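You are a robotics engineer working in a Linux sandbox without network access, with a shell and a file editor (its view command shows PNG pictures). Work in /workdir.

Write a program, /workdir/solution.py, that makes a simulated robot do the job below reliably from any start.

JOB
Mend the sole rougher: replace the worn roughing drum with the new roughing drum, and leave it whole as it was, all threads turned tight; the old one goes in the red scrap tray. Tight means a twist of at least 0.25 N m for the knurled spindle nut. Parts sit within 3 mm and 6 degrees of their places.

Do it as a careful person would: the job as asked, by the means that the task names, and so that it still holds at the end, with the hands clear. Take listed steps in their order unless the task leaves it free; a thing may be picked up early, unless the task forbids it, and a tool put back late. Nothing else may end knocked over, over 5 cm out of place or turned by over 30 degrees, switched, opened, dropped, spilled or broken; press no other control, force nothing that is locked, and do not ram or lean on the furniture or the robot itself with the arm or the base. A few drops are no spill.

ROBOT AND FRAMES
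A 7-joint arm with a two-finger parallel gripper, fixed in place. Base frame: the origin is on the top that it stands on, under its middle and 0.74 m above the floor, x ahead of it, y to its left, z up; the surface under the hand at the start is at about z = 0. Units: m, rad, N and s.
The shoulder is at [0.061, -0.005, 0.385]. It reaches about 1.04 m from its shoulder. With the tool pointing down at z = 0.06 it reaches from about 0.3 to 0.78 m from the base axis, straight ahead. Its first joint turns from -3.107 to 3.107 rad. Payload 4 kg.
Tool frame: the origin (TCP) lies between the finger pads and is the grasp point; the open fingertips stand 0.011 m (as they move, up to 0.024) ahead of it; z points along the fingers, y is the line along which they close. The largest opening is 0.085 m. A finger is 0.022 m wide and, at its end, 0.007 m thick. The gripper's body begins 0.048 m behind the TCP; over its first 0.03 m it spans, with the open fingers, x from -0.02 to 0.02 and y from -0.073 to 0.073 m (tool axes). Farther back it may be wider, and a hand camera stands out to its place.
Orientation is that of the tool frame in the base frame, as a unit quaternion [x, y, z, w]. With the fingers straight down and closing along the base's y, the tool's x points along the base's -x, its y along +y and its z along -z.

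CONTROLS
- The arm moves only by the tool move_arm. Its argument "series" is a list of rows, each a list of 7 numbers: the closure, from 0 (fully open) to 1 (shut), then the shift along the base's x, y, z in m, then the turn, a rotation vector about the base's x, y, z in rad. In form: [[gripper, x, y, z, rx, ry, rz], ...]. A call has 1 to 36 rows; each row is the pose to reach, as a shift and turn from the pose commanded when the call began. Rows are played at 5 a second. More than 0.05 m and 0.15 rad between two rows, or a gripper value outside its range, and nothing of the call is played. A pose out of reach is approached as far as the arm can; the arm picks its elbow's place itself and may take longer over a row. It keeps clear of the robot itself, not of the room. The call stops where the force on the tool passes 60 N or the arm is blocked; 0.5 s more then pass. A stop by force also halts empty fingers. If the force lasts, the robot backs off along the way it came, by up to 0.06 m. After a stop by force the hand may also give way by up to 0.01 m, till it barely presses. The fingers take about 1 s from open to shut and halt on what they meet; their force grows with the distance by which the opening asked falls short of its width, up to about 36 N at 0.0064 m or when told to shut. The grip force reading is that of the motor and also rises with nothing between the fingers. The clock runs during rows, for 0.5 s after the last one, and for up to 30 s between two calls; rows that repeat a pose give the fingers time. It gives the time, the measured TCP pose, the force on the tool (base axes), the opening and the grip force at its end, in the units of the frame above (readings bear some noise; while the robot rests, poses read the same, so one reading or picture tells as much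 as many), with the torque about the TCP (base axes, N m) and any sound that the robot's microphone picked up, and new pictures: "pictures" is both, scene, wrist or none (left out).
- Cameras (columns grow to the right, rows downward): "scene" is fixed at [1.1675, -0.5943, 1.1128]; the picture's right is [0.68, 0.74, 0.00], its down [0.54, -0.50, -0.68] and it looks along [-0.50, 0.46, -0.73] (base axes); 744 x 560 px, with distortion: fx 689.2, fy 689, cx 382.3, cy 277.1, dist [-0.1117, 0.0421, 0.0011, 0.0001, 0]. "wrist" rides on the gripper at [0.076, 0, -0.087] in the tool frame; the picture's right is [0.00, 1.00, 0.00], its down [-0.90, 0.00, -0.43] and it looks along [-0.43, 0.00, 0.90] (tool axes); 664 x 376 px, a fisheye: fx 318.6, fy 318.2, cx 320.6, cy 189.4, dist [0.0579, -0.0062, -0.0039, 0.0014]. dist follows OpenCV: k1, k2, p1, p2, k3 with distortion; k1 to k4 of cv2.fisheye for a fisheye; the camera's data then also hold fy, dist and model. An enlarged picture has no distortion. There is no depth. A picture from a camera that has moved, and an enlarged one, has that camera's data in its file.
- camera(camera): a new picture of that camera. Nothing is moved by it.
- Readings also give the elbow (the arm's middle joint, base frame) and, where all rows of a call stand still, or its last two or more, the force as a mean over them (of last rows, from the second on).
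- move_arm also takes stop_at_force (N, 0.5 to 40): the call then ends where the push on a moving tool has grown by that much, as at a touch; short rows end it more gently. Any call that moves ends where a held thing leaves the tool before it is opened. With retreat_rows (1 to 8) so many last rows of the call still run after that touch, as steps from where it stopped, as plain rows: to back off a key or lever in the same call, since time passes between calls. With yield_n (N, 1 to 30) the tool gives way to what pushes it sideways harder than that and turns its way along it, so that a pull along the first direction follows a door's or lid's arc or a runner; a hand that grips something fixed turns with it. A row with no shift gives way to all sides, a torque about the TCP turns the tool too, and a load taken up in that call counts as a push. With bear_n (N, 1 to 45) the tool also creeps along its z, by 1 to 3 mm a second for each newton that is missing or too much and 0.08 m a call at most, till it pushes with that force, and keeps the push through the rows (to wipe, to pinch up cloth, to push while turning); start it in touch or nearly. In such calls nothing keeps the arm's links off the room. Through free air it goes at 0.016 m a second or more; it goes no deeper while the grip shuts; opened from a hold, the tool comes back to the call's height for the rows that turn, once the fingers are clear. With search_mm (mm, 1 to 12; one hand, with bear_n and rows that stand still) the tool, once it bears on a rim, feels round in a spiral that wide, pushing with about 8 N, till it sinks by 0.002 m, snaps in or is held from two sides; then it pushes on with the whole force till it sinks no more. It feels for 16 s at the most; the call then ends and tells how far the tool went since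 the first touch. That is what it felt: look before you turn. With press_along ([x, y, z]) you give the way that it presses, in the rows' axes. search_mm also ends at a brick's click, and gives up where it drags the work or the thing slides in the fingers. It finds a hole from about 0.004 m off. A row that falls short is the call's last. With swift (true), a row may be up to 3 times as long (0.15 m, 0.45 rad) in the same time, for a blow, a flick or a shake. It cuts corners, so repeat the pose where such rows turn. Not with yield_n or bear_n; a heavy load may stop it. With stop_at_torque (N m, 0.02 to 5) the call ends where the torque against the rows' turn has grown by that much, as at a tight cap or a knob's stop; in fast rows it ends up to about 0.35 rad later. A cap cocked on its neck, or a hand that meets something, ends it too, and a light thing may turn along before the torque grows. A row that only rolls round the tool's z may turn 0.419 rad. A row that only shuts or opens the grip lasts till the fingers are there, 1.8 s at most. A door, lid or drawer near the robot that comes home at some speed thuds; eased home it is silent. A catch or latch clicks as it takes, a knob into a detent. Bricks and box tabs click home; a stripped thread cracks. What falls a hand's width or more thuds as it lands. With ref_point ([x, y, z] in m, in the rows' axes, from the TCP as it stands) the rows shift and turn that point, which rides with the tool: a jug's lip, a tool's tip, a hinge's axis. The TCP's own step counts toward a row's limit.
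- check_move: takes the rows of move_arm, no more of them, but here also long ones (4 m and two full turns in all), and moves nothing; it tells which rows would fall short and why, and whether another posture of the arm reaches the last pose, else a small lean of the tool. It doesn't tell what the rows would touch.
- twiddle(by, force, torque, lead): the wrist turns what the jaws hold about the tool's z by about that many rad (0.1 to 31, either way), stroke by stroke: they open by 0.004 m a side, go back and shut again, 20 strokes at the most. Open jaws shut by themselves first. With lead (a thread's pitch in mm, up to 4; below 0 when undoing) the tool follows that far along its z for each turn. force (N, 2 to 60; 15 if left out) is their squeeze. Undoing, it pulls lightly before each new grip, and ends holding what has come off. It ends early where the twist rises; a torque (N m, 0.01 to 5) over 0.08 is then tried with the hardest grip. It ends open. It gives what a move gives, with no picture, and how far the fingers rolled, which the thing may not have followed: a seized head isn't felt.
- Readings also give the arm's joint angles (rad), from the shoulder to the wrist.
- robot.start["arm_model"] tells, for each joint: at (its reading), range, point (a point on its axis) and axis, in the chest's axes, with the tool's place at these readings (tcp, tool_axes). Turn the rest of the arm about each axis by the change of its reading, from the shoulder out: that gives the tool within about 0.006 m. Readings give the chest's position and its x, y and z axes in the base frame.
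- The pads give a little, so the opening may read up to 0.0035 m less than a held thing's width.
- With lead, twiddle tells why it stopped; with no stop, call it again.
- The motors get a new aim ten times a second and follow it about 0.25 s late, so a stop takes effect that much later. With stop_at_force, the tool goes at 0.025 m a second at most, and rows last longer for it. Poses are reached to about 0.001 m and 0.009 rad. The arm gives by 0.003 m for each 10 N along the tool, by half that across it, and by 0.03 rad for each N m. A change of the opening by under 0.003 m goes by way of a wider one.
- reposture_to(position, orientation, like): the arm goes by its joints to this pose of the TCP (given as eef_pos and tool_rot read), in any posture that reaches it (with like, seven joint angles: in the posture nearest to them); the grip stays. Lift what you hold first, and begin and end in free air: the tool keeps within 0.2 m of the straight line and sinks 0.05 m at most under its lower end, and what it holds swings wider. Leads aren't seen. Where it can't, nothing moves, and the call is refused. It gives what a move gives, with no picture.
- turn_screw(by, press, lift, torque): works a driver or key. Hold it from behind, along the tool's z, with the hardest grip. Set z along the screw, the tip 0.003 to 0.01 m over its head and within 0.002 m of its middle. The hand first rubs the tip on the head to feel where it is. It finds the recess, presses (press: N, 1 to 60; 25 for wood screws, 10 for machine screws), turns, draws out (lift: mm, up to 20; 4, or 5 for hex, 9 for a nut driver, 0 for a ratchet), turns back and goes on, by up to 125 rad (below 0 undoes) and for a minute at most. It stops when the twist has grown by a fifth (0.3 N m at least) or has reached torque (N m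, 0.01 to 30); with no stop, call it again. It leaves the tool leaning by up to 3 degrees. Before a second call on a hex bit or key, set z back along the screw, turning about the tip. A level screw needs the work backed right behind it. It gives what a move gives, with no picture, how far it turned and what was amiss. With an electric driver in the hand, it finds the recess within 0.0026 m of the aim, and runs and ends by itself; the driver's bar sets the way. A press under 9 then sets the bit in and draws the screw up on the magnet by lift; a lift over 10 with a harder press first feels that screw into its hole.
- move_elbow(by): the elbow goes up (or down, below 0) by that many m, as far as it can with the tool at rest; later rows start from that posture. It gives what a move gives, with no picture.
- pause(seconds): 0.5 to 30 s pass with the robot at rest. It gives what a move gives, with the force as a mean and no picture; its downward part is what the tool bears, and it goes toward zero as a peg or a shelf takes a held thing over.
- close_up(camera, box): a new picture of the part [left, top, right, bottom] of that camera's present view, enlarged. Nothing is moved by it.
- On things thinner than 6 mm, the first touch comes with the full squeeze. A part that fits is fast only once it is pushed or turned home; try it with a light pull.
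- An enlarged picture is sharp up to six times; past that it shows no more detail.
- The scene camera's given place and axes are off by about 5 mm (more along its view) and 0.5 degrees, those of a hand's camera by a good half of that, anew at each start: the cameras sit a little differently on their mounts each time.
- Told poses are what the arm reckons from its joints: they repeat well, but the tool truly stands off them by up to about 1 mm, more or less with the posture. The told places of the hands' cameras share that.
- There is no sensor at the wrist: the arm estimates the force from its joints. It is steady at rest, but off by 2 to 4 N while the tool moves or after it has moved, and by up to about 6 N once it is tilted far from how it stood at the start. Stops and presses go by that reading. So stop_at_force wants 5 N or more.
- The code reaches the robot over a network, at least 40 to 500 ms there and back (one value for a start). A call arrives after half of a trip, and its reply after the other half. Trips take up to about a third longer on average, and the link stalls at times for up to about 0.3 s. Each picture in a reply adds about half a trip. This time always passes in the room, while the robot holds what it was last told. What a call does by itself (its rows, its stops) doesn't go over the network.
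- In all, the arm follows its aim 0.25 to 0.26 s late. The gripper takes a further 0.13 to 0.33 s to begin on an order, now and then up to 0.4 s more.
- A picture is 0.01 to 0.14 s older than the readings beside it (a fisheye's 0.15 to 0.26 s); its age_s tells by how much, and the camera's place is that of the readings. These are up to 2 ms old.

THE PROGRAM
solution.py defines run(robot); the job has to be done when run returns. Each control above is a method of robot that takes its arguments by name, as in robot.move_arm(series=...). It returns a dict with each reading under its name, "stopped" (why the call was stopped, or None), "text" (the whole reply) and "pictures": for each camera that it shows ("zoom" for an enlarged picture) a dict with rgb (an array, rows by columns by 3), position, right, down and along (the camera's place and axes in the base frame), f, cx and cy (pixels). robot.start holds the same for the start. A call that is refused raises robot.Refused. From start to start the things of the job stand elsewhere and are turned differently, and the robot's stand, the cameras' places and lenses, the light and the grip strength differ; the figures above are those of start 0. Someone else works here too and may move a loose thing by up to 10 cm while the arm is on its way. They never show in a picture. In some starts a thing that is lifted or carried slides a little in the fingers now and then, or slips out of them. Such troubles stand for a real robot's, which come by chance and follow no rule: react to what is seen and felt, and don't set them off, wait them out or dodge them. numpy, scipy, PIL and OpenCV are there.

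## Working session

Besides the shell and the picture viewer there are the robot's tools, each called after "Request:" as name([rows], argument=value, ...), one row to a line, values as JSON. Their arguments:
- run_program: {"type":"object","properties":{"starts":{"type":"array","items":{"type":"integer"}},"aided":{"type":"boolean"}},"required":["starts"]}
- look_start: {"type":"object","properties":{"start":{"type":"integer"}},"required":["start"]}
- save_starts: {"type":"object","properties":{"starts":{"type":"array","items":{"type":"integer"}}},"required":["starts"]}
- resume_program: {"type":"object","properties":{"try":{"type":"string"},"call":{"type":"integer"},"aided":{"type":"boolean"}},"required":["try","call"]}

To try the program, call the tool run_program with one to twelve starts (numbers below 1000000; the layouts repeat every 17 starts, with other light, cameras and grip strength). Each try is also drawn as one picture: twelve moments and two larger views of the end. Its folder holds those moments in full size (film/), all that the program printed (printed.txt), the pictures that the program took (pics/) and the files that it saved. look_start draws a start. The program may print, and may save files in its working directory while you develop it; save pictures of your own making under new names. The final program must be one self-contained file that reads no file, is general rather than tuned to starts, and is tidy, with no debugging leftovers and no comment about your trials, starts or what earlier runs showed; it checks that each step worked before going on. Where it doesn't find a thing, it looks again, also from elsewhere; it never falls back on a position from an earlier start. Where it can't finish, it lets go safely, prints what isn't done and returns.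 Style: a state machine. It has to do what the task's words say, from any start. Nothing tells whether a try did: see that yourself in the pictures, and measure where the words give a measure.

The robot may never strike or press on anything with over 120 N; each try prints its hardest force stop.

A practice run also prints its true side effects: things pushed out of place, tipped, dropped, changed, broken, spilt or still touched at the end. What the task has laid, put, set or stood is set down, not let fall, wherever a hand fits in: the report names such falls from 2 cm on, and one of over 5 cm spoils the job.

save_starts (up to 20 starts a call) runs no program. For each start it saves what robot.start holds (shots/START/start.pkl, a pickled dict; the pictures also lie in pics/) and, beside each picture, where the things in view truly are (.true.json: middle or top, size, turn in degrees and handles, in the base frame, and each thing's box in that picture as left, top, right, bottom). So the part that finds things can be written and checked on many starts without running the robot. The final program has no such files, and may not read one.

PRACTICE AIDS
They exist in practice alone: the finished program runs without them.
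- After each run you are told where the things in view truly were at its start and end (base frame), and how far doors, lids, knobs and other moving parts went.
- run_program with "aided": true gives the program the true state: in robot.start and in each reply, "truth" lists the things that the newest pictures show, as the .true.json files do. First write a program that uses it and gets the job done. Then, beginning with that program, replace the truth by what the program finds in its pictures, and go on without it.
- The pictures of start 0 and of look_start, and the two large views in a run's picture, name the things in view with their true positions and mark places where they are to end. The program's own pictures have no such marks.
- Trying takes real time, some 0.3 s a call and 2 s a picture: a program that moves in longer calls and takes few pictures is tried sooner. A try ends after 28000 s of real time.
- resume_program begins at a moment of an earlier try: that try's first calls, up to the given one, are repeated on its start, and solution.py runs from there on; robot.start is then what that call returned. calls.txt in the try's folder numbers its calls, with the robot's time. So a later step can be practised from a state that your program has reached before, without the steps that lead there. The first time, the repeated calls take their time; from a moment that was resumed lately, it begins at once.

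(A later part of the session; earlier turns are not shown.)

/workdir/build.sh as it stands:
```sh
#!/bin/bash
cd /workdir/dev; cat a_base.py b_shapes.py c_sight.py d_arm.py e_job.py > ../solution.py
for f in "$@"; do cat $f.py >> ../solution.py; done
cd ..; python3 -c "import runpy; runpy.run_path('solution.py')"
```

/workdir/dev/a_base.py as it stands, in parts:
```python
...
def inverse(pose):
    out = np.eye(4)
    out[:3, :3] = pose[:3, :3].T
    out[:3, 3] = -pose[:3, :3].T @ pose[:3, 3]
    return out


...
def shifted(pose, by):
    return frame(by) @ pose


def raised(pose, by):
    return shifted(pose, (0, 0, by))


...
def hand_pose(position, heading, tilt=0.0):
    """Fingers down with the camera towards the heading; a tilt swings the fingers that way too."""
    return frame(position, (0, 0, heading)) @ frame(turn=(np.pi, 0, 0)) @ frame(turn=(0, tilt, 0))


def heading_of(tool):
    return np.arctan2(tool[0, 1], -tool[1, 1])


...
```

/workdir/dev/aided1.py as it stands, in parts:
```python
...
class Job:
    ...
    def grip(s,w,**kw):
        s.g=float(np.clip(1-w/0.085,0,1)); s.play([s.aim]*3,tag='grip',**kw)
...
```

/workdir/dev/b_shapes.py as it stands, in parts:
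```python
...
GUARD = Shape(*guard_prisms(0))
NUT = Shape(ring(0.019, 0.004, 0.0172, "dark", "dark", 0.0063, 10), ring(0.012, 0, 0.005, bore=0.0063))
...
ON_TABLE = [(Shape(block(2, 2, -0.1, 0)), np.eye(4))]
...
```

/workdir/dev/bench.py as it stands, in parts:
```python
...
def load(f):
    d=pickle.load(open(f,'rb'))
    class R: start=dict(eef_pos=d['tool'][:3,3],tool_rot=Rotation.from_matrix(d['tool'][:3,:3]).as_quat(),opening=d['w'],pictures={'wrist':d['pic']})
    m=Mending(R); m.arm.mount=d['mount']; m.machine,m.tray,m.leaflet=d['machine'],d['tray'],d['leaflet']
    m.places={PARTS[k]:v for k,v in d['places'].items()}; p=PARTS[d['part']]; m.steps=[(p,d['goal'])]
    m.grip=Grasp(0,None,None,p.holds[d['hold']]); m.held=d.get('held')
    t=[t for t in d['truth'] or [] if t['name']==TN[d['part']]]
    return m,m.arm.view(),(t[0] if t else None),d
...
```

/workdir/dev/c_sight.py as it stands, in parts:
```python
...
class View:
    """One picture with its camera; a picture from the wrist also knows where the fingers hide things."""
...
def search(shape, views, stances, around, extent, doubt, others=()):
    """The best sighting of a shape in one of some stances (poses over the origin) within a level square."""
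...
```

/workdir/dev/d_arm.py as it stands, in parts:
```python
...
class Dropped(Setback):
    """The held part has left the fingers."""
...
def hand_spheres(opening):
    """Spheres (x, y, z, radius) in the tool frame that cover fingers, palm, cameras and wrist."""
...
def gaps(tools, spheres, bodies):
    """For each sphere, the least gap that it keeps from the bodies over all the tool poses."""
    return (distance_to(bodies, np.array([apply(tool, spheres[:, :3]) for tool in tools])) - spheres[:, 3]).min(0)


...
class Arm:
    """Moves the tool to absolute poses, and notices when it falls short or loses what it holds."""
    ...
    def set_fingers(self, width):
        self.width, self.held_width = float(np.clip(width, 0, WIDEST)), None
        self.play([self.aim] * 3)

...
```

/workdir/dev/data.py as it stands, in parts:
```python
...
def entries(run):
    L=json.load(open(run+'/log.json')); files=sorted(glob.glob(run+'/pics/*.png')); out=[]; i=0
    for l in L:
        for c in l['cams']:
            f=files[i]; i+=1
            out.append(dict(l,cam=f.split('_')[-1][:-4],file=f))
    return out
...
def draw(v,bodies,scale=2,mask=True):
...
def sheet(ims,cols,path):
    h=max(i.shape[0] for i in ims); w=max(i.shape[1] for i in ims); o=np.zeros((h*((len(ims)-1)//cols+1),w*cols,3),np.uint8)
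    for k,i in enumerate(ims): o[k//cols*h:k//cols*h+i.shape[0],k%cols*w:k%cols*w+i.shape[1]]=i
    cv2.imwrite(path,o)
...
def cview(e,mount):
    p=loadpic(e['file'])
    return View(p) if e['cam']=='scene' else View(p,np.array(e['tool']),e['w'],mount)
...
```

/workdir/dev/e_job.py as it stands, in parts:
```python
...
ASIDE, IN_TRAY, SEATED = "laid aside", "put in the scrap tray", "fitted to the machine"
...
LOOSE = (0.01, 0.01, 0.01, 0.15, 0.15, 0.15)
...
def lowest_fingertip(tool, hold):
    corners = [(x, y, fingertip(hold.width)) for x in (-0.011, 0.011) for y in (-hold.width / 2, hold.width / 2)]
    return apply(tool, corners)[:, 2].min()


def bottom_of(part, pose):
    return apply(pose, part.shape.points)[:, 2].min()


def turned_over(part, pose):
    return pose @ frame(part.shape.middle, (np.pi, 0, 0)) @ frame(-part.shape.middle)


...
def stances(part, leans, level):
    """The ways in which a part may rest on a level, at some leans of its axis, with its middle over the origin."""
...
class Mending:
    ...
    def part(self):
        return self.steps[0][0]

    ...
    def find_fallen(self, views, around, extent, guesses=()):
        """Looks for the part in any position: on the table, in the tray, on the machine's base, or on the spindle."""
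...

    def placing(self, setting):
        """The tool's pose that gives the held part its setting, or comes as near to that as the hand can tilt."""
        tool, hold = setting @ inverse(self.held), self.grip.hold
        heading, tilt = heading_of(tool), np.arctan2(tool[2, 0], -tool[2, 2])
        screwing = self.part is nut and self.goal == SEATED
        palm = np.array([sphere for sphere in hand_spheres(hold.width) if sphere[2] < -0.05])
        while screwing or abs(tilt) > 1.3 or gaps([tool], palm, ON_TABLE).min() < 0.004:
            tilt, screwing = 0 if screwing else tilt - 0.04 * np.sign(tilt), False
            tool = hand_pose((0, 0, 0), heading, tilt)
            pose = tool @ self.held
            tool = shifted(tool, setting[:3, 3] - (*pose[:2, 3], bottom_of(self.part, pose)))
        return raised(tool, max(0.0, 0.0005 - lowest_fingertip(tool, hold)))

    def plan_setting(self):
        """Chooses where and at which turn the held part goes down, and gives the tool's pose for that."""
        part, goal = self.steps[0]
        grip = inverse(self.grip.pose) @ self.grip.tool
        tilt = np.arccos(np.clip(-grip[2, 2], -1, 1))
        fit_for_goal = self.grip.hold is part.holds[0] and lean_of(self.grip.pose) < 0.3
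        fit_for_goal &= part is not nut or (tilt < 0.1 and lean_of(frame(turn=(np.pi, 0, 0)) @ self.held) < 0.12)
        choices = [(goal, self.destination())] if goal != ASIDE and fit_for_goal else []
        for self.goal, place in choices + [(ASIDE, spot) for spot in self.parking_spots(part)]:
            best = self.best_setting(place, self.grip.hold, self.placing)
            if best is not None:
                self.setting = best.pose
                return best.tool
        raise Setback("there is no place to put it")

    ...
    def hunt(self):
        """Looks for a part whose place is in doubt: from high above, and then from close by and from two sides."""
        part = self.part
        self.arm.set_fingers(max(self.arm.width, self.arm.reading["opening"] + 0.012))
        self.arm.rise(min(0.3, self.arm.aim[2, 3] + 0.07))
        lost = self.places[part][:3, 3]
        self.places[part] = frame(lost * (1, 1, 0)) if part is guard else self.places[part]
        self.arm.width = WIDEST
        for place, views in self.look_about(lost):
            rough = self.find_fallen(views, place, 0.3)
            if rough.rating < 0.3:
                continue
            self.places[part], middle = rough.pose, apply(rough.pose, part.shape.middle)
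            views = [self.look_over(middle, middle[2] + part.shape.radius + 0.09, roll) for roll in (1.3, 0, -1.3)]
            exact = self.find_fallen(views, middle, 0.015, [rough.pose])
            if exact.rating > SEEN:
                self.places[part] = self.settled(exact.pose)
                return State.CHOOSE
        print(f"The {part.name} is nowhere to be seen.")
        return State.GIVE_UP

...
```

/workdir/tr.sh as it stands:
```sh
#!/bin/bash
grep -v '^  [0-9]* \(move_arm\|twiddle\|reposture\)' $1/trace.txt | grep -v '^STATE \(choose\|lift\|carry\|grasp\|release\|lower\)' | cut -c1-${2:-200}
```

```bash
cd /workdir && python3 - <<'E'
p='dev/e_job.py'; s=open(p).read()
a=s.index('    def placing(self'); b=s.index('    def plan_setting(self')
s=s[:a]+'''    def placing(self, setting):
        """The tool's pose that gives the held part its setting, or comes as near to that as the hand can tilt."""
        tool, hold = setting @ inverse(self.held), self.grip.hold
        heading, tilt = heading_of(tool), np.arctan2(tool[2, 0], -tool[2, 2])
        screwing = self.part is nut and self.goal == SEATED
        palm = np.array([sphere for sphere in hand_spheres(hold.width) if sphere[2] < -0.05])
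        if screwing or abs(tilt) > 1.3 or gaps([tool], palm, ON_TABLE).min() < 0.004:
            for lesser in [0] if screwing else np.linspace(np.clip(tilt, -1.3, 1.3), 0, 30):
                tool = hand_pose((0, 0, 0), heading, lesser)
                pose = tool @ self.held
                tool = shifted(tool, setting[:3, 3] - (*pose[:2, 3], bottom_of(self.part, pose)))
                if gaps([tool], palm, ON_TABLE).min() > 0.004:
                    break
        return raised(tool, max(0.0, 0.0005 - lowest_fingertip(tool, hold)))

'''+s[b:]
open(p,'w').write(s)
E
cat > /tmp/nut.py <<'E'
exec(open('/workdir/dev/bench.py').read())
for run in ['024_start5','024_start0','024_start1','022_start11']:
    es=[e for e in entries('/workdir/runs/'+run) if e['tag']=='hunt spindle nut']
    m,_,_,d=load(sorted(glob.glob(f'/workdir/runs/{run}/held_*.pkl'))[0])
    m.steps=[(nut,ASIDE)]; m.places={}
    for k in range(0,len(es),6):
      for g in (es[k:k+3],es[k+3:k+6]):
        vs=[cview(e,d['mount']) for e in g if e['cam']=='wrist']
        t=[t for e in g for t in e['truth'] if 'nut' in t['name']][0]
        rs=[search(NUT,vs,stances(nut,[l],t['centre'][2]-.0086),np.array(t['centre']),.01,LOOSE) for l in (0,np.pi)]
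        print(run,len(vs),t['tilt'],[('%.2f'%r.rating,round(r.pose[2,3]*1e3,1)) for r in rs if r.pose is not None])
E
python3 /tmp/nut.py
```

```text
024_start5 2 180 [('0.82', np.float64(-7.1)), ('0.85', np.float64(13.4))]
024_start5 3 180 [('0.71', np.float64(-5.3)), ('0.82', np.float64(16.0))]
024_start0 2 0 [('0.82', np.float64(-1.1)), ('0.64', np.float64(19.8))]
024_start0 3 0 [('0.77', np.float64(-0.4)), ('0.55', np.float64(20.4))]
024_start0 2 0 [('0.84', np.float64(-1.6)), ('0.68', np.float64(18.6))]
024_start0 3 0 [('0.77', np.float64(-0.2)), ('0.55', np.float64(20.6))]
024_start1 2 0 [('0.44', np.float64(2.1)), ('0.25', np.float64(19.8))]
024_start1 3 0 [('0.81', np.float64(0.1)), ('0.57', np.float64(21.1))]
022_start11 2 0 [('0.70', np.float64(-1.4)), ('0.57', np.float64(19.2))]
022_start11 3 0 [('0.76', np.float64(-0.3)), ('0.55', np.float64(20.9))]
```

```bash
cd /workdir && python3 - <<'E'
p='dev/e_job.py'; s=open(p).read()
s=s.replace("self.find_fallen(views, middle, 0.015, [rough.pose])","self.find_fallen(views, middle, 0.015, [rough.pose, turned_over(part, rough.pose)])")
open(p,'w').write(s)
E
cat > dev/z_drop.py <<'E'

# ---- DEV ONLY: deliberate drops
_LIMIT=900
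_run0=run
_ODDS=lambda part: 0.0 if part is guard else 0.6
_PHASES=(.3,.6,.1)
def run(robot):
    rng=np.random.default_rng(int(abs(robot.start['pictures']['scene']['position'][0])*1e6))
    st=dict(m=None,plan={},arm=None)
    play0=Arm.play
    def armed(name):
        f=getattr(Mending,name)
        def g(m):
            st['m']=m; key=len(m.steps)
            if key not in st['plan']: st['plan'][key]=rng.choice(['lift','carry','lower'],p=_PHASES) if rng.random()<_ODDS(m.part) else None
            st['arm']=name if st['plan'][key]==name else None
            try: return f(m)
            finally: st['arm']=None
        setattr(Mending,name,g)
    for n in ('lift','carry','lower'): armed(n)
    def play(a,poses,**o):
        if st['arm'] and a.held_width and (len(poses)>2 or st['arm']=='lower'):
            name=st['arm']; st['arm']=None; st['plan'][len(st['m'].steps)]=None
            k=int(rng.integers(max(1,int(.6*len(poses))) if name=='lift' else 1,len(poses)+1)); play0(a,poses[:k],**o)
            w=a.held_width; a.set_fingers(w+.006); print('DROP',name,st['m'].part.name,np.round(a.aim[:3,3],3).tolist(),end=' ')
            raise Dropped('let fall')
        return play0(a,poses,**o)
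    Arm.play=play
    _run0(robot)
E
cat > dev/z_guard.py <<'E'
STEPS=[(guard,ASIDE),(guard,SEATED)]*3
_ODDS=lambda part:1.0
_PHASES=(.45,.4,.15)
E
./build.sh z_log z_drop z_guard
```

```text
(no output)
```

Request:
run_program(starts=[0,1,2,3,4,5,6,8], aided=true)

```text
start 0: the program ran to its end; ended at 935 s after 190 calls; force stops 0; side effects: none; picture: runs/025_start0/film.png
truly, at the start (base frame, m): new roughing drum middle [0.633, -0.118, 0.018], turned -74.0 degrees; brass brush middle [0.47, -0.005, 0.104], turned 0.0 degrees; clamp flange middle [0.47, -0.005, 0.122], turned 0.0 degrees; spindle guard middle [0.47, 0.008, 0.107], turned 0.0 degrees; knurled spindle nut middle [0.47, -0.005, 0.137], turned 0.0 degrees; worn roughing drum middle [0.47, -0.005, 0.06], turned 0.0 degrees; red scrap tray top [0.721, 0.052, 0.004], turned 14.0 degrees
truly, at the end (base frame, m): new roughing drum middle [0.633, -0.118, 0.018], turned -74.0 degrees; brass brush middle [0.47, -0.005, 0.104], turned 0.0 degrees; clamp flange middle [0.47, -0.005, 0.122], turned 0.0 degrees; spindle guard middle [0.482, 0.136, 0.053], turned -6.0 degrees; knurled spindle nut middle [0.47, -0.005, 0.137], turned 0.0 degrees; worn roughing drum middle [0.47, -0.005, 0.06], turned 0.0 degrees; red scrap tray top [0.721, 0.052, 0.004], turned 14.0 degrees; leaflet middle [0.484, 0.294, 0.133], turned 3.0 degrees; red scrap tray middle [0.721, 0.052, 0.02], turned 14.0 degrees
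DROP lift guard [0.471, 0.007, 0.272] call 18 lift (guard): let fall
call 93 approach (guard): it is not where it was
call 107 approach (guard): it cannot be reached
The guard is nowhere to be seen.
Not done: the guard is not laid aside.
Not done: the guard is not fitted to the machine.
Not done: the guard is not laid aside.
Not done: the guard is not fitted to the machine.
Not done: the guard is not laid aside.
Not done: the guard is not fitted to the machine.
cpu 1142

start 1: the program ran to its end; ended at 523 s after 102 calls; force stops 0; side effects: none; picture: runs/025_start1/film.png
truly, at the start (base frame, m): new roughing drum middle [0.505, -0.136, 0.018], turned -64.0 degrees; brass brush middle [0.37, -0.005, 0.104], turned 0.0 degrees; clamp flange middle [0.37, -0.005, 0.122], turned 0.0 degrees; spindle guard middle [0.37, 0.008, 0.107], turned 0.0 degrees; knurled spindle nut middle [0.37, -0.005, 0.137], turned 0.0 degrees; worn roughing drum middle [0.37, -0.005, 0.06], turned 0.0 degrees; red scrap tray top [0.742, -0.086, 0.004], turned 27.0 degrees; leaflet middle [0.36, 0.201, 0.133], turned 2.0 degrees
truly, at the end (base frame, m): new roughing drum middle [0.505, -0.136, 0.018], turned -64.0 degrees; brass brush middle [0.37, -0.005, 0.104], turned 0.0 degrees; clamp flange middle [0.37, -0.005, 0.122], turned 0.0 degrees; spindle guard middle [0.265, 0.106, 0.053], turned 105.0 degrees; knurled spindle nut middle [0.37, -0.005, 0.137], turned 0.0 degrees; worn roughing drum middle [0.37, -0.005, 0.06], turned 0.0 degrees; red scrap tray top [0.742, -0.086, 0.004], turned 27.0 degrees; leaflet middle [0.359, 0.221, 0.133], turned -1.0 degrees
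DROP lift guard [0.371, 0.007, 0.327] call 22 lift (guard): let fall
The guard is nowhere to be seen.
Not done: the guard is not laid aside.
Not done: the guard is not fitted to the machine.
Not done: the guard is not laid aside.
Not done: the guard is not fitted to the machine.
Not done: the guard is not laid aside.
Not done: the guard is not fitted to the machine.
cpu 618

start 2: the program ran to its end; ended at 608 s after 138 calls; force stops 0; side effects: ro guard on the floor; picture: runs/025_start2/film.png
truly, at the start (base frame, m): new roughing drum middle [0.466, -0.184, 0.018], turned 53.0 degrees; brass brush middle [0.37, -0.055, 0.104], turned 0.0 degrees; clamp flange middle [0.37, -0.055, 0.122], turned 0.0 degrees; spindle guard middle [0.37, -0.042, 0.107], turned 0.0 degrees; knurled spindle nut middle [0.37, -0.055, 0.137], turned 0.0 degrees; worn roughing drum middle [0.37, -0.055, 0.06], turned 0.0 degrees; red scrap tray top [0.64, -0.065, 0.004], turned 23.0 degrees; red scrap tray middle [0.64, -0.065, 0.02], turned 23.0 degrees
truly, at the end (base frame, m): new roughing drum middle [0.466, -0.184, 0.018], turned 53.0 degrees; brass brush middle [0.37, -0.055, 0.104], turned 0.0 degrees; clamp flange middle [0.37, -0.055, 0.122], turned 0.0 degrees; knurled spindle nut middle [0.37, -0.055, 0.137], turned 0.0 degrees; worn roughing drum middle [0.37, -0.055, 0.06], turned 0.0 degrees; red scrap tray top [0.775, -0.03, 0.004], turned -36.0 degrees; leaflet middle [0.371, 0.219, 0.133], turned 1.0 degrees
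DROP carry guard [0.4, -0.054, 0.325] call 19 carry (guard): let fall
call 36 approach (guard): it is not where it was
DROP lift guard [0.637, -0.217, 0.21] call 76 lift (guard): let fall
The guard is nowhere to be seen.
Not done: the guard is not fitted to the machine.
Not done: the guard is not laid aside.
Not done: the guard is not fitted to the machine.
Not done: the guard is not laid aside.
Not done: the guard is not fitted to the machine.
cpu 563

start 3: the program ran to its end; ended at 327 s after 63 calls; force stops 0; side effects: ro guard on the floor; picture: runs/025_start3/film.png
truly, at the start (base frame, m): new roughing drum middle [0.43, 0.142, 0.018], turned -99.0 degrees; brass brush middle [0.53, 0.005, 0.104], turned -180.0 degrees; clamp flange middle [0.53, 0.005, 0.122], turned -180.0 degrees; spindle guard middle [0.53, -0.008, 0.107], turned 180.0 degrees; knurled spindle nut middle [0.53, 0.005, 0.137], turned -180.0 degrees; worn roughing drum middle [0.53, 0.005, 0.06], turned -180.0 degrees; red scrap tray top [0.327, 0.002, 0.004], turned 167.0 degrees; leaflet middle [0.467, -0.277, 0.133], turned -165.0 degrees; red scrap tray middle [0.327, 0.002, 0.02], turned 167.0 degrees
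truly, at the end (base frame, m): new roughing drum middle [0.43, 0.142, 0.018], turned -99.0 degrees; brass brush middle [0.53, 0.005, 0.104], turned -180.0 degrees; clamp flange middle [0.53, 0.005, 0.122], turned -180.0 degrees; knurled spindle nut middle [0.53, 0.005, 0.137], turned -180.0 degrees; worn roughing drum middle [0.53, 0.005, 0.06], turned -180.0 degrees; red scrap tray top [0.327, 0.002, 0.004], turned 167.0 degrees; leaflet middle [0.467, -0.277, 0.133], turned -165.0 degrees; red scrap tray middle [0.327, 0.002, 0.02], turned 167.0 degrees
DROP lower guard [0.661, 0.153, 0.19] call 21 lower (guard): let fall
The guard is nowhere to be seen.
Not done: the guard is not laid aside.
Not done: the guard is not fitted to the machine.
Not done: the guard is not laid aside.
Not done: the guard is not fitted to the machine.
Not done: the guard is not laid aside.
Not done: the guard is not fitted to the machine.
cpu 323

start 4: the program ran to its end; ended at 696 s after 154 calls; force stops 0; side effects: none; picture: runs/025_start4/film.png
truly, at the start (base frame, m): new roughing drum middle [0.329, 0.013, 0.018], turned -68.0 degrees; brass brush middle [0.48, -0.145, 0.104], turned -180.0 degrees; clamp flange middle [0.48, -0.145, 0.122], turned -180.0 degrees; spindle guard middle [0.48, -0.158, 0.107], turned 180.0 degrees; knurled spindle nut middle [0.48, -0.145, 0.137], turned -180.0 degrees; worn roughing drum middle [0.48, -0.145, 0.06], turned -180.0 degrees; red scrap tray top [0.238, -0.232, 0.004], turned 165.0 degrees
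truly, at the end (base frame, m): new roughing drum middle [0.329, 0.013, 0.018], turned -68.0 degrees; brass brush middle [0.48, -0.145, 0.104], turned -180.0 degrees; clamp flange middle [0.48, -0.145, 0.122], turned -180.0 degrees; spindle guard middle [0.77, -0.22, 0.039], turned -14.0 degrees; knurled spindle nut middle [0.48, -0.145, 0.137], turned 180.0 degrees; worn roughing drum middle [0.48, -0.145, 0.06], turned 180.0 degrees; red scrap tray top [0.238, -0.232, 0.004], turned 165.0 degrees; leaflet middle [0.61, -0.376, 0.133], turned 168.0 degrees
DROP carry guard [0.539, -0.154, 0.328] call 21 carry (guard): let fall
call 33 approach (guard): it cannot be reached
call 46 approach (guard): it cannot be reached
call 59 approach (guard): it cannot be reached
call 72 approach (guard): it cannot be reached
call 85 approach (guard): it cannot be reached
call 98 approach (guard): it cannot be reached
call 111 approach (guard): it cannot be reached
call 124 approach (guard): it cannot be reached
call 137 approach (guard): it cannot be reached
call 152 approach (guard): it cannot be reached
Not done: the guard is not laid aside.
Not done: the guard is not fitted to the machine.
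Not done: the guard is not laid aside.
Not done: the guard is not fitted to the machine.
Not done: the guard is not laid aside.
Not done: the guard is not fitted to the machine.
cpu 865

start 5: the program ran to its end; ended at 687 s after 150 calls; force stops 0; side effects: none; picture: runs/025_start5/film.png
truly, at the start (base frame, m): new roughing drum middle [0.202, -0.403, 0.018], turned -38.0 degrees; brass brush middle [0.005, -0.53, 0.104], turned 90.0 degrees; clamp flange middle [0.005, -0.53, 0.122], turned 90.0 degrees; spindle guard middle [-0.008, -0.53, 0.107], turned 90.0 degrees; knurled spindle nut middle [0.005, -0.53, 0.137], turned 90.0 degrees; worn roughing drum middle [0.005, -0.53, 0.06], turned 90.0 degrees; red scrap tray top [0.01, -0.33, 0.004], turned 100.0 degrees; red scrap tray middle [0.01, -0.33, 0.02], turned 100.0 degrees; leaflet middle [-0.24, -0.649, 0.133], turned 81.0 degrees
truly, at the end (base frame, m): new roughing drum middle [0.202, -0.403, 0.018], turned -38.0 degrees; brass brush middle [0.005, -0.53, 0.104], turned 90.0 degrees; clamp flange middle [0.005, -0.53, 0.122], turned 90.0 degrees; spindle guard middle [-0.081, -0.661, 0.039], turned 90.0 degrees; knurled spindle nut middle [0.005, -0.53, 0.137], turned 90.0 degrees; worn roughing drum middle [0.005, -0.53, 0.06], turned 90.0 degrees; red scrap tray top [0.01, -0.33, 0.004], turned 100.0 degrees; leaflet middle [-0.248, -0.649, 0.133], turned 82.0 degrees
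DROP lift guard [-0.007, -0.53, 0.299] call 18 lift (guard): let fall
call 31 approach (guard): it cannot be reached
call 44 approach (guard): it cannot be reached
call 57 approach (guard): it cannot be reached
call 70 approach (guard): it cannot be reached
call 83 approach (guard): it cannot be reached
call 96 approach (guard): it cannot be reached
call 109 approach (guard): it cannot be reached
call 122 approach (guard): it cannot be reached
call 135 approach (guard): it cannot be reached
call 148 approach (guard): it cannot be reached
Not done: the guard is not laid aside.
Not done: the guard is not fitted to the machine.
Not done: the guard is not laid aside.
Not done: the guard is not fitted to the machine.
Not done: the guard is not laid aside.
Not done: the guard is not fitted to the machine.
cpu 919

start 6: the program ran to its end; ended at 750 s after 198 calls; force stops 0; side effects: none; picture: runs/025_start6/film.png
truly, at the start (base frame, m): new roughing drum middle [0.564, -0.363, 0.018], turned 69.0 degrees; brass brush middle [0.42, -0.205, 0.104], turned 0.0 degrees; clamp flange middle [0.42, -0.205, 0.122], turned 0.0 degrees; spindle guard middle [0.42, -0.192, 0.107], turned 0.0 degrees; knurled spindle nut middle [0.42, -0.205, 0.137], turned 0.0 degrees; worn roughing drum middle [0.42, -0.205, 0.06], turned 0.0 degrees; red scrap tray top [0.616, -0.127, 0.004], turned 36.0 degrees; leaflet middle [0.495, 0.122, 0.133], turned -3.0 degrees; red scrap tray middle [0.616, -0.127, 0.02], turned 36.0 degrees
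truly, at the end (base frame, m): new roughing drum middle [0.564, -0.363, 0.018], turned 69.0 degrees; brass brush middle [0.42, -0.205, 0.104], turned 0.0 degrees; clamp flange middle [0.42, -0.205, 0.122], turned 0.0 degrees; spindle guard middle [0.419, -0.077, 0.054], turned 14.0 degrees; knurled spindle nut middle [0.42, -0.205, 0.137], turned 0.0 degrees; worn roughing drum middle [0.42, -0.205, 0.06], turned 0.0 degrees; red scrap tray top [0.616, -0.127, 0.004], turned 36.0 degrees; leaflet middle [0.495, 0.122, 0.133], turned -3.0 degrees; red scrap tray middle [0.616, -0.127, 0.02], turned 36.0 degrees
DROP carry guard [0.349, -0.284, 0.306] call 21 carry (guard): let fall
DROP lower guard [0.42, -0.194, 0.31] call 63 lower (guard): let fall
solution.py:331: RuntimeWarning: Mean of empty slice.
  score = -(grain * direction).real.mean(1) * np.minimum(0.3 + colour, 1)
  ret = um.true_divide(
DROP lift guard [0.42, -0.192, 0.286] call 115 lift (guard): let fall
The guard is nowhere to be seen.
Not done: the guard is not laid aside.
Not done: the guard is not fitted to the machine.
Not done: the guard is not laid aside.
Not done: the guard is not fitted to the machine.
cpu 756

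start 8: the program ran to its end; ended at 1118 s after 239 calls; force stops 0; side effects: none; picture: runs/025_start8/film.png
truly, at the start (base frame, m): new roughing drum middle [0.493, -0.186, 0.018], turned 62.0 degrees; brass brush middle [0.37, -0.055, 0.104], turned 0.0 degrees; clamp flange middle [0.37, -0.055, 0.122], turned 0.0 degrees; spindle guard middle [0.37, -0.042, 0.107], turned 0.0 degrees; knurled spindle nut middle [0.37, -0.055, 0.137], turned 0.0 degrees; worn roughing drum middle [0.37, -0.055, 0.06], turned 0.0 degrees; red scrap tray top [0.687, -0.109, 0.004], turned -142.0 degrees; leaflet middle [0.34, 0.198, 0.133], turned 10.0 degrees
truly, at the end (base frame, m): new roughing drum middle [0.493, -0.186, 0.018], turned 62.0 degrees; brass brush middle [0.37, -0.055, 0.104], turned 0.0 degrees; clamp flange middle [0.37, -0.055, 0.122], turned 0.0 degrees; spindle guard middle [0.385, 0.058, 0.057], turned -17.0 degrees; knurled spindle nut middle [0.37, -0.055, 0.137], turned 0.0 degrees; worn roughing drum middle [0.37, -0.055, 0.06], turned 0.0 degrees; red scrap tray top [0.687, -0.109, 0.004], turned -142.0 degrees; leaflet middle [0.338, 0.213, 0.133], turned 11.0 degrees
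DROP lower guard [0.589, 0.036, 0.17] call 22 lower (guard): let fall
DROP carry guard [0.369, -0.044, 0.327] call 46 carry (guard): let fall
call 69 approach (guard): it cannot be reached
call 82 approach (guard): it cannot be reached
call 106 approach (guard): it cannot be reached
call 121 approach (guard): it cannot be reached
call 134 approach (guard): it cannot be reached
call 149 approach (guard): it cannot be reached
call 162 approach (guard): it cannot be reached
call 176 approach (guard): it cannot be reached
call 200 approach (guard): it cannot be reached
call 237 approach (guard): it cannot be reached
Not done: the guard is not fitted to the machine.
Not done: the guard is not laid aside.
Not done: the guard is not fitted to the machine.
Not done: the guard is not laid aside.
Not done: the guard is not fitted to the machine.
cpu 1453
```

```bash
cd /workdir && ls runs | tail -10 && python3 - <<'E'
import cv2,glob,numpy as np
ims=[]
for k in (0,1,4,5,6,8):
    f=sorted(glob.glob(f'runs/025_start{k}/pics/*_scene.png'))[-1]; im=cv2.imread(f); cv2.putText(im,str(k),(10,30),0,1,(0,0,255),2); ims.append(im)
cv2.imwrite('pics/a.png',cv2.resize(np.vstack([np.hstack(ims[:3]),np.hstack(ims[3:])]),None,fx=.8,fy=.8))
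E
```

```text
024_start5
024_start7
025_start0
025_start1
025_start2
025_start3
025_start4
025_start5
025_start6
025_start8
```

View /workdir/pics/a.png

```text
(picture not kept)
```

```bash
cd /workdir && for k in 2 3 6 8; do echo == $k; ./tr.sh runs/025_start$k 150 | tail -n +4 | head -32; done
```

```text
== 2
STATE approach guard laid aside
  grip cost 0.04 [-0.14, 0.39, 0.0, 2.24, 0.0, 0.5, 0.13]
SETBACK State.CARRY Dropped('let fall')
STATE hunt guard laid aside
  FALLEN hunt guard 0.63 err=[ 0.1 -0.5  0.6] lean=90.5/90 yaw=-0.6
  FALLEN hunt guard 0.59 err=[ 0.1 -0.1 -0.5] lean=91.1/90 yaw=-0.5
STATE approach guard laid aside
  SIGHT approach guard 0.70 err=[ 0.6 -0.3 -0.2] lean=90.5/90 yaw=-0.5
  SIGHT approach guard 0.38 err=[ 0.6 -0.2  0.3] lean=90.9/90 yaw=-0.5
SETBACK State.APPROACH Setback('it is not where it was')
STATE hunt guard laid aside
  FALLEN hunt guard 0.54 err=[-1.1  0.9 -1.7] lean=90.4/90 yaw=-0.5
  FALLEN hunt guard 0.57 err=[-0.4  0.3 -0.5] lean=88.6/90 yaw=-0.3
STATE approach guard laid aside
  SIGHT approach guard 0.74 err=[ 1.2 -0.6  1.1] lean=89.5/90 yaw=-0.5
  SIGHT approach guard 0.45 err=[ 1.1 -0.7 -0. ] lean=89.2/90 yaw=-0.4
  grip cost 2.28 [-0.29, 1.29, 0.0, 0.92, -0.33, 1.41, -0.34]
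  HELD carry guard 0.26 shift=[0. 0. 0.] err=[-0.5 -0.1  0.6] lean=0.1/1 yaw=-0.0
  SIGHT release guard 0.66 err=[-0.3 -1.1 -0.4] lean=0.0/0 yaw=-0.2
STATE approach guard fitted to the machine
  SIGHT approach guard 0.85 err=[-0.4 -0.3 -1.7] lean=0.0/0 yaw=-0.0
  SIGHT approach guard 0.82 err=[-0.2 -0.8 -1.4] lean=0.0/0 yaw=-0.2
  grip cost 0.05 [-0.36, 0.96, 0.0, 1.14, 0.0, 1.03, -0.17]
SETBACK State.LIFT Dropped('let fall')
STATE hunt guard fitted to the machine
  FALLEN hunt guard 0.24 err=[-302.9 1152.5  767.1] lean=85.3/90 yaw=-2.1
  FALLEN hunt guard 0.24 at=[559.6  84.7  81.9] lean=56.0
  FALLEN hunt guard 0.35 err=[-278.6 1155.7  779.2] lean=120.9/90 yaw=-58.9
  FALLEN hunt guard 0.35 at=[455.3 -39.4  72.2] lean=89.7
  FALLEN hunt guard 0.21 err=[-243.4 1185.3  834. ] lean=56.6/90 yaw=-7.6
  FALLEN hunt guard 0.33 err=[-284.6 1183.3  777.6] lean=119.5/90 yaw=-57.1
  FALLEN hunt guard 0.28 at=[451.6 -63.1  58.4] lean=88.5
== 3
STATE approach guard laid aside
  grip cost 0.00 [-0.01, 0.64, 0.0, 1.73, 0.0, 0.77, 0.01]
  HELD carry guard 0.80 shift=[-0.5 -0.  -0.6] err=[-0.9  0.3 -0.8] lean=0.2/0 yaw=-0.6
SETBACK State.LOWER Dropped('let fall')
STATE hunt guard laid aside
  FALLEN hunt guard 0.29 err=[ 514.  -598.7  772.3] lean=87.3/90 yaw=56.9
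  FALLEN hunt guard 0.33 err=[ 550.3 -594.9  773.9] lean=120.2/90 yaw=113.4
  FALLEN hunt guard 0.34 at=[611.   -7.3  64.4] lean=88.5
  FALLEN hunt guard 0.31 err=[ 542.1 -586.   774.4] lean=123.2/90 yaw=-95.0
  FALLEN hunt guard 0.29 at=[610.3  21.7  73.8] lean=90.2
  FALLEN hunt guard 0.30 at=[618.1  10.6  59.1] lean=87.5
  FALLEN hunt guard 0.23 at=[552.1 118.7  79.4] lean=53.6
STATE give_up guard laid aside
STATE finish guard laid aside
END False
== 6
  SURVEY tray [ 616.9 -124.6   -0. ] leaflet [495.4 124.9   0.8] drum [ 564.8 -362.4   -1.2]
STATE approach guard laid aside
  grip cost 0.15 [-0.49, 0.54, 0.0, 1.94, 0.0, 0.66, 0.49]
SETBACK State.CARRY Dropped('let fall')
STATE hunt guard laid aside
  FALLEN hunt guard 0.74 err=[ 0.6  1.1 -2.4] lean=90.6/90 yaw=0.1
  FALLEN hunt guard 0.74 err=[0.3 0.1 0.1] lean=90.5/90 yaw=0.4
STATE approach guard laid aside
  SIGHT approach guard 0.86 err=[-0.5  0.6 -0.7] lean=90.5/90 yaw=0.4
  SIGHT approach guard 0.62 err=[-0.2  0.8 -0.7] lean=90.5/90 yaw=0.4
  grip cost 2.45 [-1.07, 1.25, 0.0, 0.91, -0.13, 1.34, -0.3]
  HELD carry guard 0.32 shift=[0. 0. 0.] err=[-1.5 -0.7  0.4] lean=0.4/1 yaw=0.1
  SIGHT release guard 0.78 err=[-0.2 -0.  -1.3] lean=0.0/0 yaw=0.7
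STATE approach guard fitted to the machine
  SIGHT approach guard 0.83 err=[-0.   0.4 -1.4] lean=0.0/0 yaw=0.7
  SIGHT approach guard 0.81 err=[-0.4  0.3 -1.5] lean=0.0/0 yaw=0.8
  grip cost 0.10 [-0.89, 0.69, 0.0, 1.78, 0.0, 0.67, -0.15]
  HELD carry guard 0.84 shift=[0.6 0.4 0.1] err=[-0.7  0.3 -1.4] lean=0.6/1 yaw=0.3
SETBACK State.LOWER Dropped('let fall')
STATE hunt guard fitted to the machine
  FALLEN hunt guard 0.61 err=[-0.2 -0.3  1. ] lean=90.2/90 yaw=0.8
  FALLEN hunt guard 0.70 err=[0.6 0.1 0.1] lean=89.5/90 yaw=0.5
STATE approach guard fitted to the machine
  SIGHT approach guard 0.73 err=[-0.3  0.4 -0. ] lean=89.6/90 yaw=0.5
  SIGHT approach guard 0.63 err=[-0.   0.3 -0.5] lean=89.8/90 yaw=0.3
  grip cost 10.26 [-0.29, 0.82, 0.0, 2.45, 0.39, -0.31, -0.32]
  HELD carry guard 0.41 shift=[ 5.2  0.9 -0.3] err=[-0.9  0.2 -3.7] lean=6.5/6 yaw=0.4
  SIGHT release guard 0.49 err=[ 5.3  5.9 -0.7] lean=0.0/0 yaw=5.8
STATE approach guard fitted to the machine
  SIGHT approach guard 0.86 err=[ 0.1  0.5 -1.6] lean=0.0/0 yaw=-0.2
  SIGHT approach guard 0.81 err=[-0.1  0.7 -1.8] lean=0.0/0 yaw=-0.1
  grip cost 0.10 [-1.08, 0.6, 0.0, 1.99, 0.0, 0.55, 0.06]
== 8
  SURVEY tray [ 681.6 -109.6    1.5] leaflet [338.1 198.4  -0.1] drum [ 491.3 -186.1   -0.2]
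STATE approach guard laid aside
  grip cost 0.04 [-0.14, 0.39, 0.0, 2.25, 0.0, 0.5, 0.14]
  HELD carry guard 0.83 shift=[ 0.2  0.7 -0.2] err=[-0.4 -1.  -0.8] lean=0.2/0 yaw=-0.4
SETBACK State.LOWER Dropped('let fall')
STATE hunt guard laid aside
  FALLEN hunt guard 0.66 err=[-1.5 -0.7 -2.4] lean=0.3/0 yaw=-0.5
  FALLEN hunt guard 0.80 err=[-1.3 -0.8 -1.4] lean=0.2/0 yaw=-0.5
STATE approach guard fitted to the machine
  SIGHT approach guard 0.85 err=[-1.4 -1.  -1.5] lean=0.0/0 yaw=-0.3
  SIGHT approach guard 0.85 err=[-1.3 -0.7 -1.8] lean=0.0/0 yaw=-0.6
  grip cost 0.03 [0.05, 0.8, 0.0, 1.51, 0.0, 0.83, -0.05]
SETBACK State.CARRY Dropped('let fall')
STATE hunt guard fitted to the machine
  FALLEN hunt guard 0.44 err=[2.  6.4 6.6] lean=125.7/114 yaw=179.8
  FALLEN hunt guard 0.42 err=[ 1.4  6.9 12.6] lean=117.8/114 yaw=179.8
  FALLEN hunt guard 0.41 err=[-0.1 -2.1  1.6] lean=117.7/114 yaw=1.4
  FALLEN hunt guard 0.69 err=[-1.3 -1.2  0. ] lean=114.1/114 yaw=-0.3
STATE approach guard fitted to the machine
SETBACK State.APPROACH Setback('it cannot be reached')
STATE hunt guard fitted to the machine
  FALLEN hunt guard 0.43 err=[-1.2  5.2  8.3] lean=125.5/114 yaw=-178.7
  FALLEN hunt guard 0.43 err=[  9.  -12.8  20.1] lean=88.1/114 yaw=-15.7
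STATE approach guard fitted to the machine
SETBACK State.APPROACH Setback('it cannot be reached')
STATE hunt guard fitted to the machine
  FALLEN hunt guard 0.41 err=[ -5.7 -13.2 -17.7] lean=85.9/114 yaw=-179.9
  FALLEN hunt guard 0.37 err=[ -4.7 -12.1 -19.1] lean=88.1/114 yaw=179.5
  FALLEN hunt guard 0.44 err=[-0.7 -2.1  0.4] lean=117.5/114 yaw=1.6
  FALLEN hunt guard 0.70 err=[-1.1 -1.1  0. ] lean=114.1/114 yaw=-0.3
STATE approach guard fitted to the machine
SETBACK State.APPROACH Setback('it cannot be reached')
```

```bash
cd /workdir && for k in 0 1 4 5; do echo == $k; ./tr.sh runs/025_start$k 150 | grep -a FALLEN | head -9; done; ./tr.sh runs/025_start6 150 | tail -22; ls runs/025_start1/*.pkl | head; python3 - <<'E'
import json
L=json.load(open('/workdir/runs/025_start1/log.json'))
print([t for t in L[-1]['truth'] if 'guard' in t['name']] or [t for l in L[::-1] for t in l['truth'] if 'guard' in t['name']][:1])
E
```

```text
== 0
  FALLEN hunt guard 0.47 err=[  1.7 -19.    6.3] lean=123.7/108 yaw=79.4
  FALLEN hunt guard 0.31 err=[-6.  -4.1 18.2] lean=92.8/108 yaw=178.8
  FALLEN hunt guard 0.40 err=[ 5.9 -1.6  7.4] lean=93.3/108 yaw=-2.8
  FALLEN hunt guard 0.42 err=[ 2.7 -1.8  1. ] lean=103.9/108 yaw=0.1
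  FALLEN hunt guard 0.33 err=[  8.  -10.9  18.1] lean=93.6/108 yaw=-175.0
  FALLEN hunt guard 0.33 err=[  2.2 -11.3  19.9] lean=90.4/108 yaw=7.6
  FALLEN hunt guard 0.39 err=[-17.3 -81.9  52.9] lean=126.9/108 yaw=101.3
  FALLEN hunt guard 0.36 err=[-25.3 -24.3  19.3] lean=90.7/108 yaw=37.8
  FALLEN hunt guard 0.48 err=[ 37.8 -43.1  39.9] lean=119.5/108 yaw=-34.3
== 1
  FALLEN hunt guard 0.37 err=[ 2.6 -2.1  6.4] lean=122.9/107 yaw=0.5
  FALLEN hunt guard 0.33 err=[-37.7  22.5  48.4] lean=122.0/107 yaw=74.2
  FALLEN hunt guard 0.36 err=[23.7  5.8 15.4] lean=121.7/107 yaw=-133.5
  FALLEN hunt guard 0.31 err=[  8.2 -10.7  12.1] lean=90.6/107 yaw=165.3
  FALLEN hunt guard 0.37 err=[ 4.   0.7 10.2] lean=88.1/107 yaw=175.0
  FALLEN hunt guard 0.32 err=[ 0.9  0.  -3.2] lean=87.6/107 yaw=177.9
  FALLEN hunt guard 0.51 err=[ 8.1 16.1 48. ] lean=53.4/107 yaw=-174.3
  FALLEN hunt guard 0.33 err=[  9.6 -11.3  11.8] lean=90.7/107 yaw=165.6
  FALLEN hunt guard 0.48 err=[12.4 -2.8 73.9] lean=53.4/107 yaw=127.0
== 4
  FALLEN hunt guard 0.54 err=[-0.7 -1.9 -1.4] lean=90.6/90 yaw=-0.3
  FALLEN hunt guard 0.67 err=[-0.9 -0.8 -0.5] lean=89.6/90 yaw=-0.1
  FALLEN hunt guard 0.47 err=[ 0.2 -3.5 -1.9] lean=91.6/90 yaw=-0.6
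  FALLEN hunt guard 0.66 err=[-1.2 -0.7  0.1] lean=89.7/90 yaw=-0.2
  FALLEN hunt guard 0.55 err=[-0.4 -2.4 -3.9] lean=89.8/90 yaw=-0.3
  FALLEN hunt guard 0.65 err=[-1.1 -0.7 -0.3] lean=89.7/90 yaw=-0.2
  FALLEN hunt guard 0.49 err=[ 0.3 -3.5 -1.6] lean=91.5/90 yaw=-0.6
  FALLEN hunt guard 0.67 err=[-1.  -0.7 -0.2] lean=89.8/90 yaw=-0.3
  FALLEN hunt guard 0.49 err=[ 0.3 -3.4 -1.8] lean=91.4/90 yaw=-0.5
== 5
  FALLEN hunt guard 0.48 err=[ 1.9 -1.6 -0.5] lean=88.2/90 yaw=-0.7
  FALLEN hunt guard 0.64 err=[ 0.8 -0.1  0. ] lean=89.4/90 yaw=-0.1
  FALLEN hunt guard 0.49 err=[ 1.4 -2.3 -1.8] lean=89.0/90 yaw=-0.2
  FALLEN hunt guard 0.54 err=[ 1.4  6.6 21. ] lean=89.4/90 yaw=-179.3
  FALLEN hunt guard 0.48 err=[ 1.5 -2.3 -1.9] lean=88.6/90 yaw=-0.2
  FALLEN hunt guard 0.54 err=[  1.3 -11.5  21.9] lean=89.6/90 yaw=179.5
  FALLEN hunt guard 0.48 err=[ 1.8 -2.2 -1.7] lean=88.8/90 yaw=-0.1
  FALLEN hunt guard 0.55 err=[ 1.6  6.7 20.9] lean=89.5/90 yaw=-179.5
  FALLEN hunt guard 0.48 err=[ 1.6 -2.3 -1.9] lean=88.4/90 yaw=-0.2
STATE approach guard laid aside
  grip cost 0.15 [-0.49, 0.54, 0.0, 1.95, -0.0, 0.66, 0.5]
SETBACK State.LIFT Dropped('let fall')
STATE hunt guard laid aside
  FALLEN hunt guard 0.35 err=[-13.6 -14.7   5.1] lean=123.4/110 yaw=-173.2
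  FALLEN hunt guard 0.39 err=[  2.7   0.4 -10.5] lean=93.0/110 yaw=2.9
  FALLEN hunt guard 0.41 err=[-0.4  6.  10.1] lean=121.8/110 yaw=179.9
  FALLEN hunt guard 0.39 err=[ 1.4  6.  15.9] lean=119.3/110 yaw=178.6
  FALLEN hunt guard 0.35 err=[  4.9   3.5 -12.4] lean=91.7/110 yaw=2.0
  FALLEN hunt guard 0.33 err=[ 8.4 -4.2 20.9] lean=90.8/110 yaw=172.6
  UNWIND
  FALLEN hunt guard 0.51 err=[-11.7 -25.6  19.7] lean=126.5/110 yaw=-47.3
  FALLEN hunt guard 0.41 err=[ 0.7 -0.5  2.7] lean=121.6/110 yaw=-1.3
  FALLEN hunt guard 0.33 err=[ 21.9 -23.4  14.1] lean=84.7/110 yaw=-152.2
  FALLEN hunt guard 0.37 err=[  0.5   2.6 -12.5] lean=92.4/110 yaw=0.6
  FALLEN hunt guard 0.37 err=[ 5.4 -2.5  4.5] lean=94.7/110 yaw=-7.6
  FALLEN hunt guard 0.38 err=[ 1.7 -1.8  3.8] lean=119.5/110 yaw=-0.1
  FALLEN hunt guard 0.38 err=[ 67.6 -39.7  51.6] lean=123.4/110 yaw=100.7
  FALLEN hunt guard 0.33 err=[ 19.3 -14.   22.3] lean=124.2/110 yaw=12.0
STATE give_up guard laid aside
STATE finish guard laid aside
END False
runs/025_start1/fallen_028.pkl
runs/025_start1/fallen_034.pkl
runs/025_start1/fallen_039.pkl
runs/025_start1/fallen_045.pkl
runs/025_start1/fallen_050.pkl
runs/025_start1/fallen_056.pkl
runs/025_start1/fallen_061.pkl
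runs/025_start1/fallen_067.pkl
runs/025_start1/fallen_072.pkl
runs/025_start1/fallen_078.pkl
[{'name': 'spindle guard', 'centre': [0.265, 0.106, 0.053], 'size': [0.153, 0.079, 0.146], 'yaw': 105.0, 'tilt': 107, 'foot_top_z': [-0.031, 0.138]}]
```

```bash
cd /workdir && cat >> dev/bench.py <<'E'
def fallen(f):
    m,_,t,d=load(f); vs=[]
    for lens,pose,op in d['views']:
        v=View(lens); v.pose=pose; v.open=op; v.colours=v.colours*op; vs.append(v)
    return m,vs,t,d
E
python3 - <<'E'
exec(open('/workdir/dev/bench.py').read())
ims=[]
for k,n in ((0,1),(1,1),(6,-8),(8,3)):
    fs=sorted(glob.glob(f'runs/025_start{k}/fallen_*.pkl'))
    fs=[f for f in fs if len(pickle.load(open(f,'rb'))['args'])==3]
    m,vs,t,d=fallen(fs[{0:0,1:0,6:2,8:1}[k]])
    ims+=[draw(v,[(GUARD,d['args'][2][0])],1,False) for v in vs]
sheet(ims,3,'pics/a.png')
E
```

```text
(no output)
```

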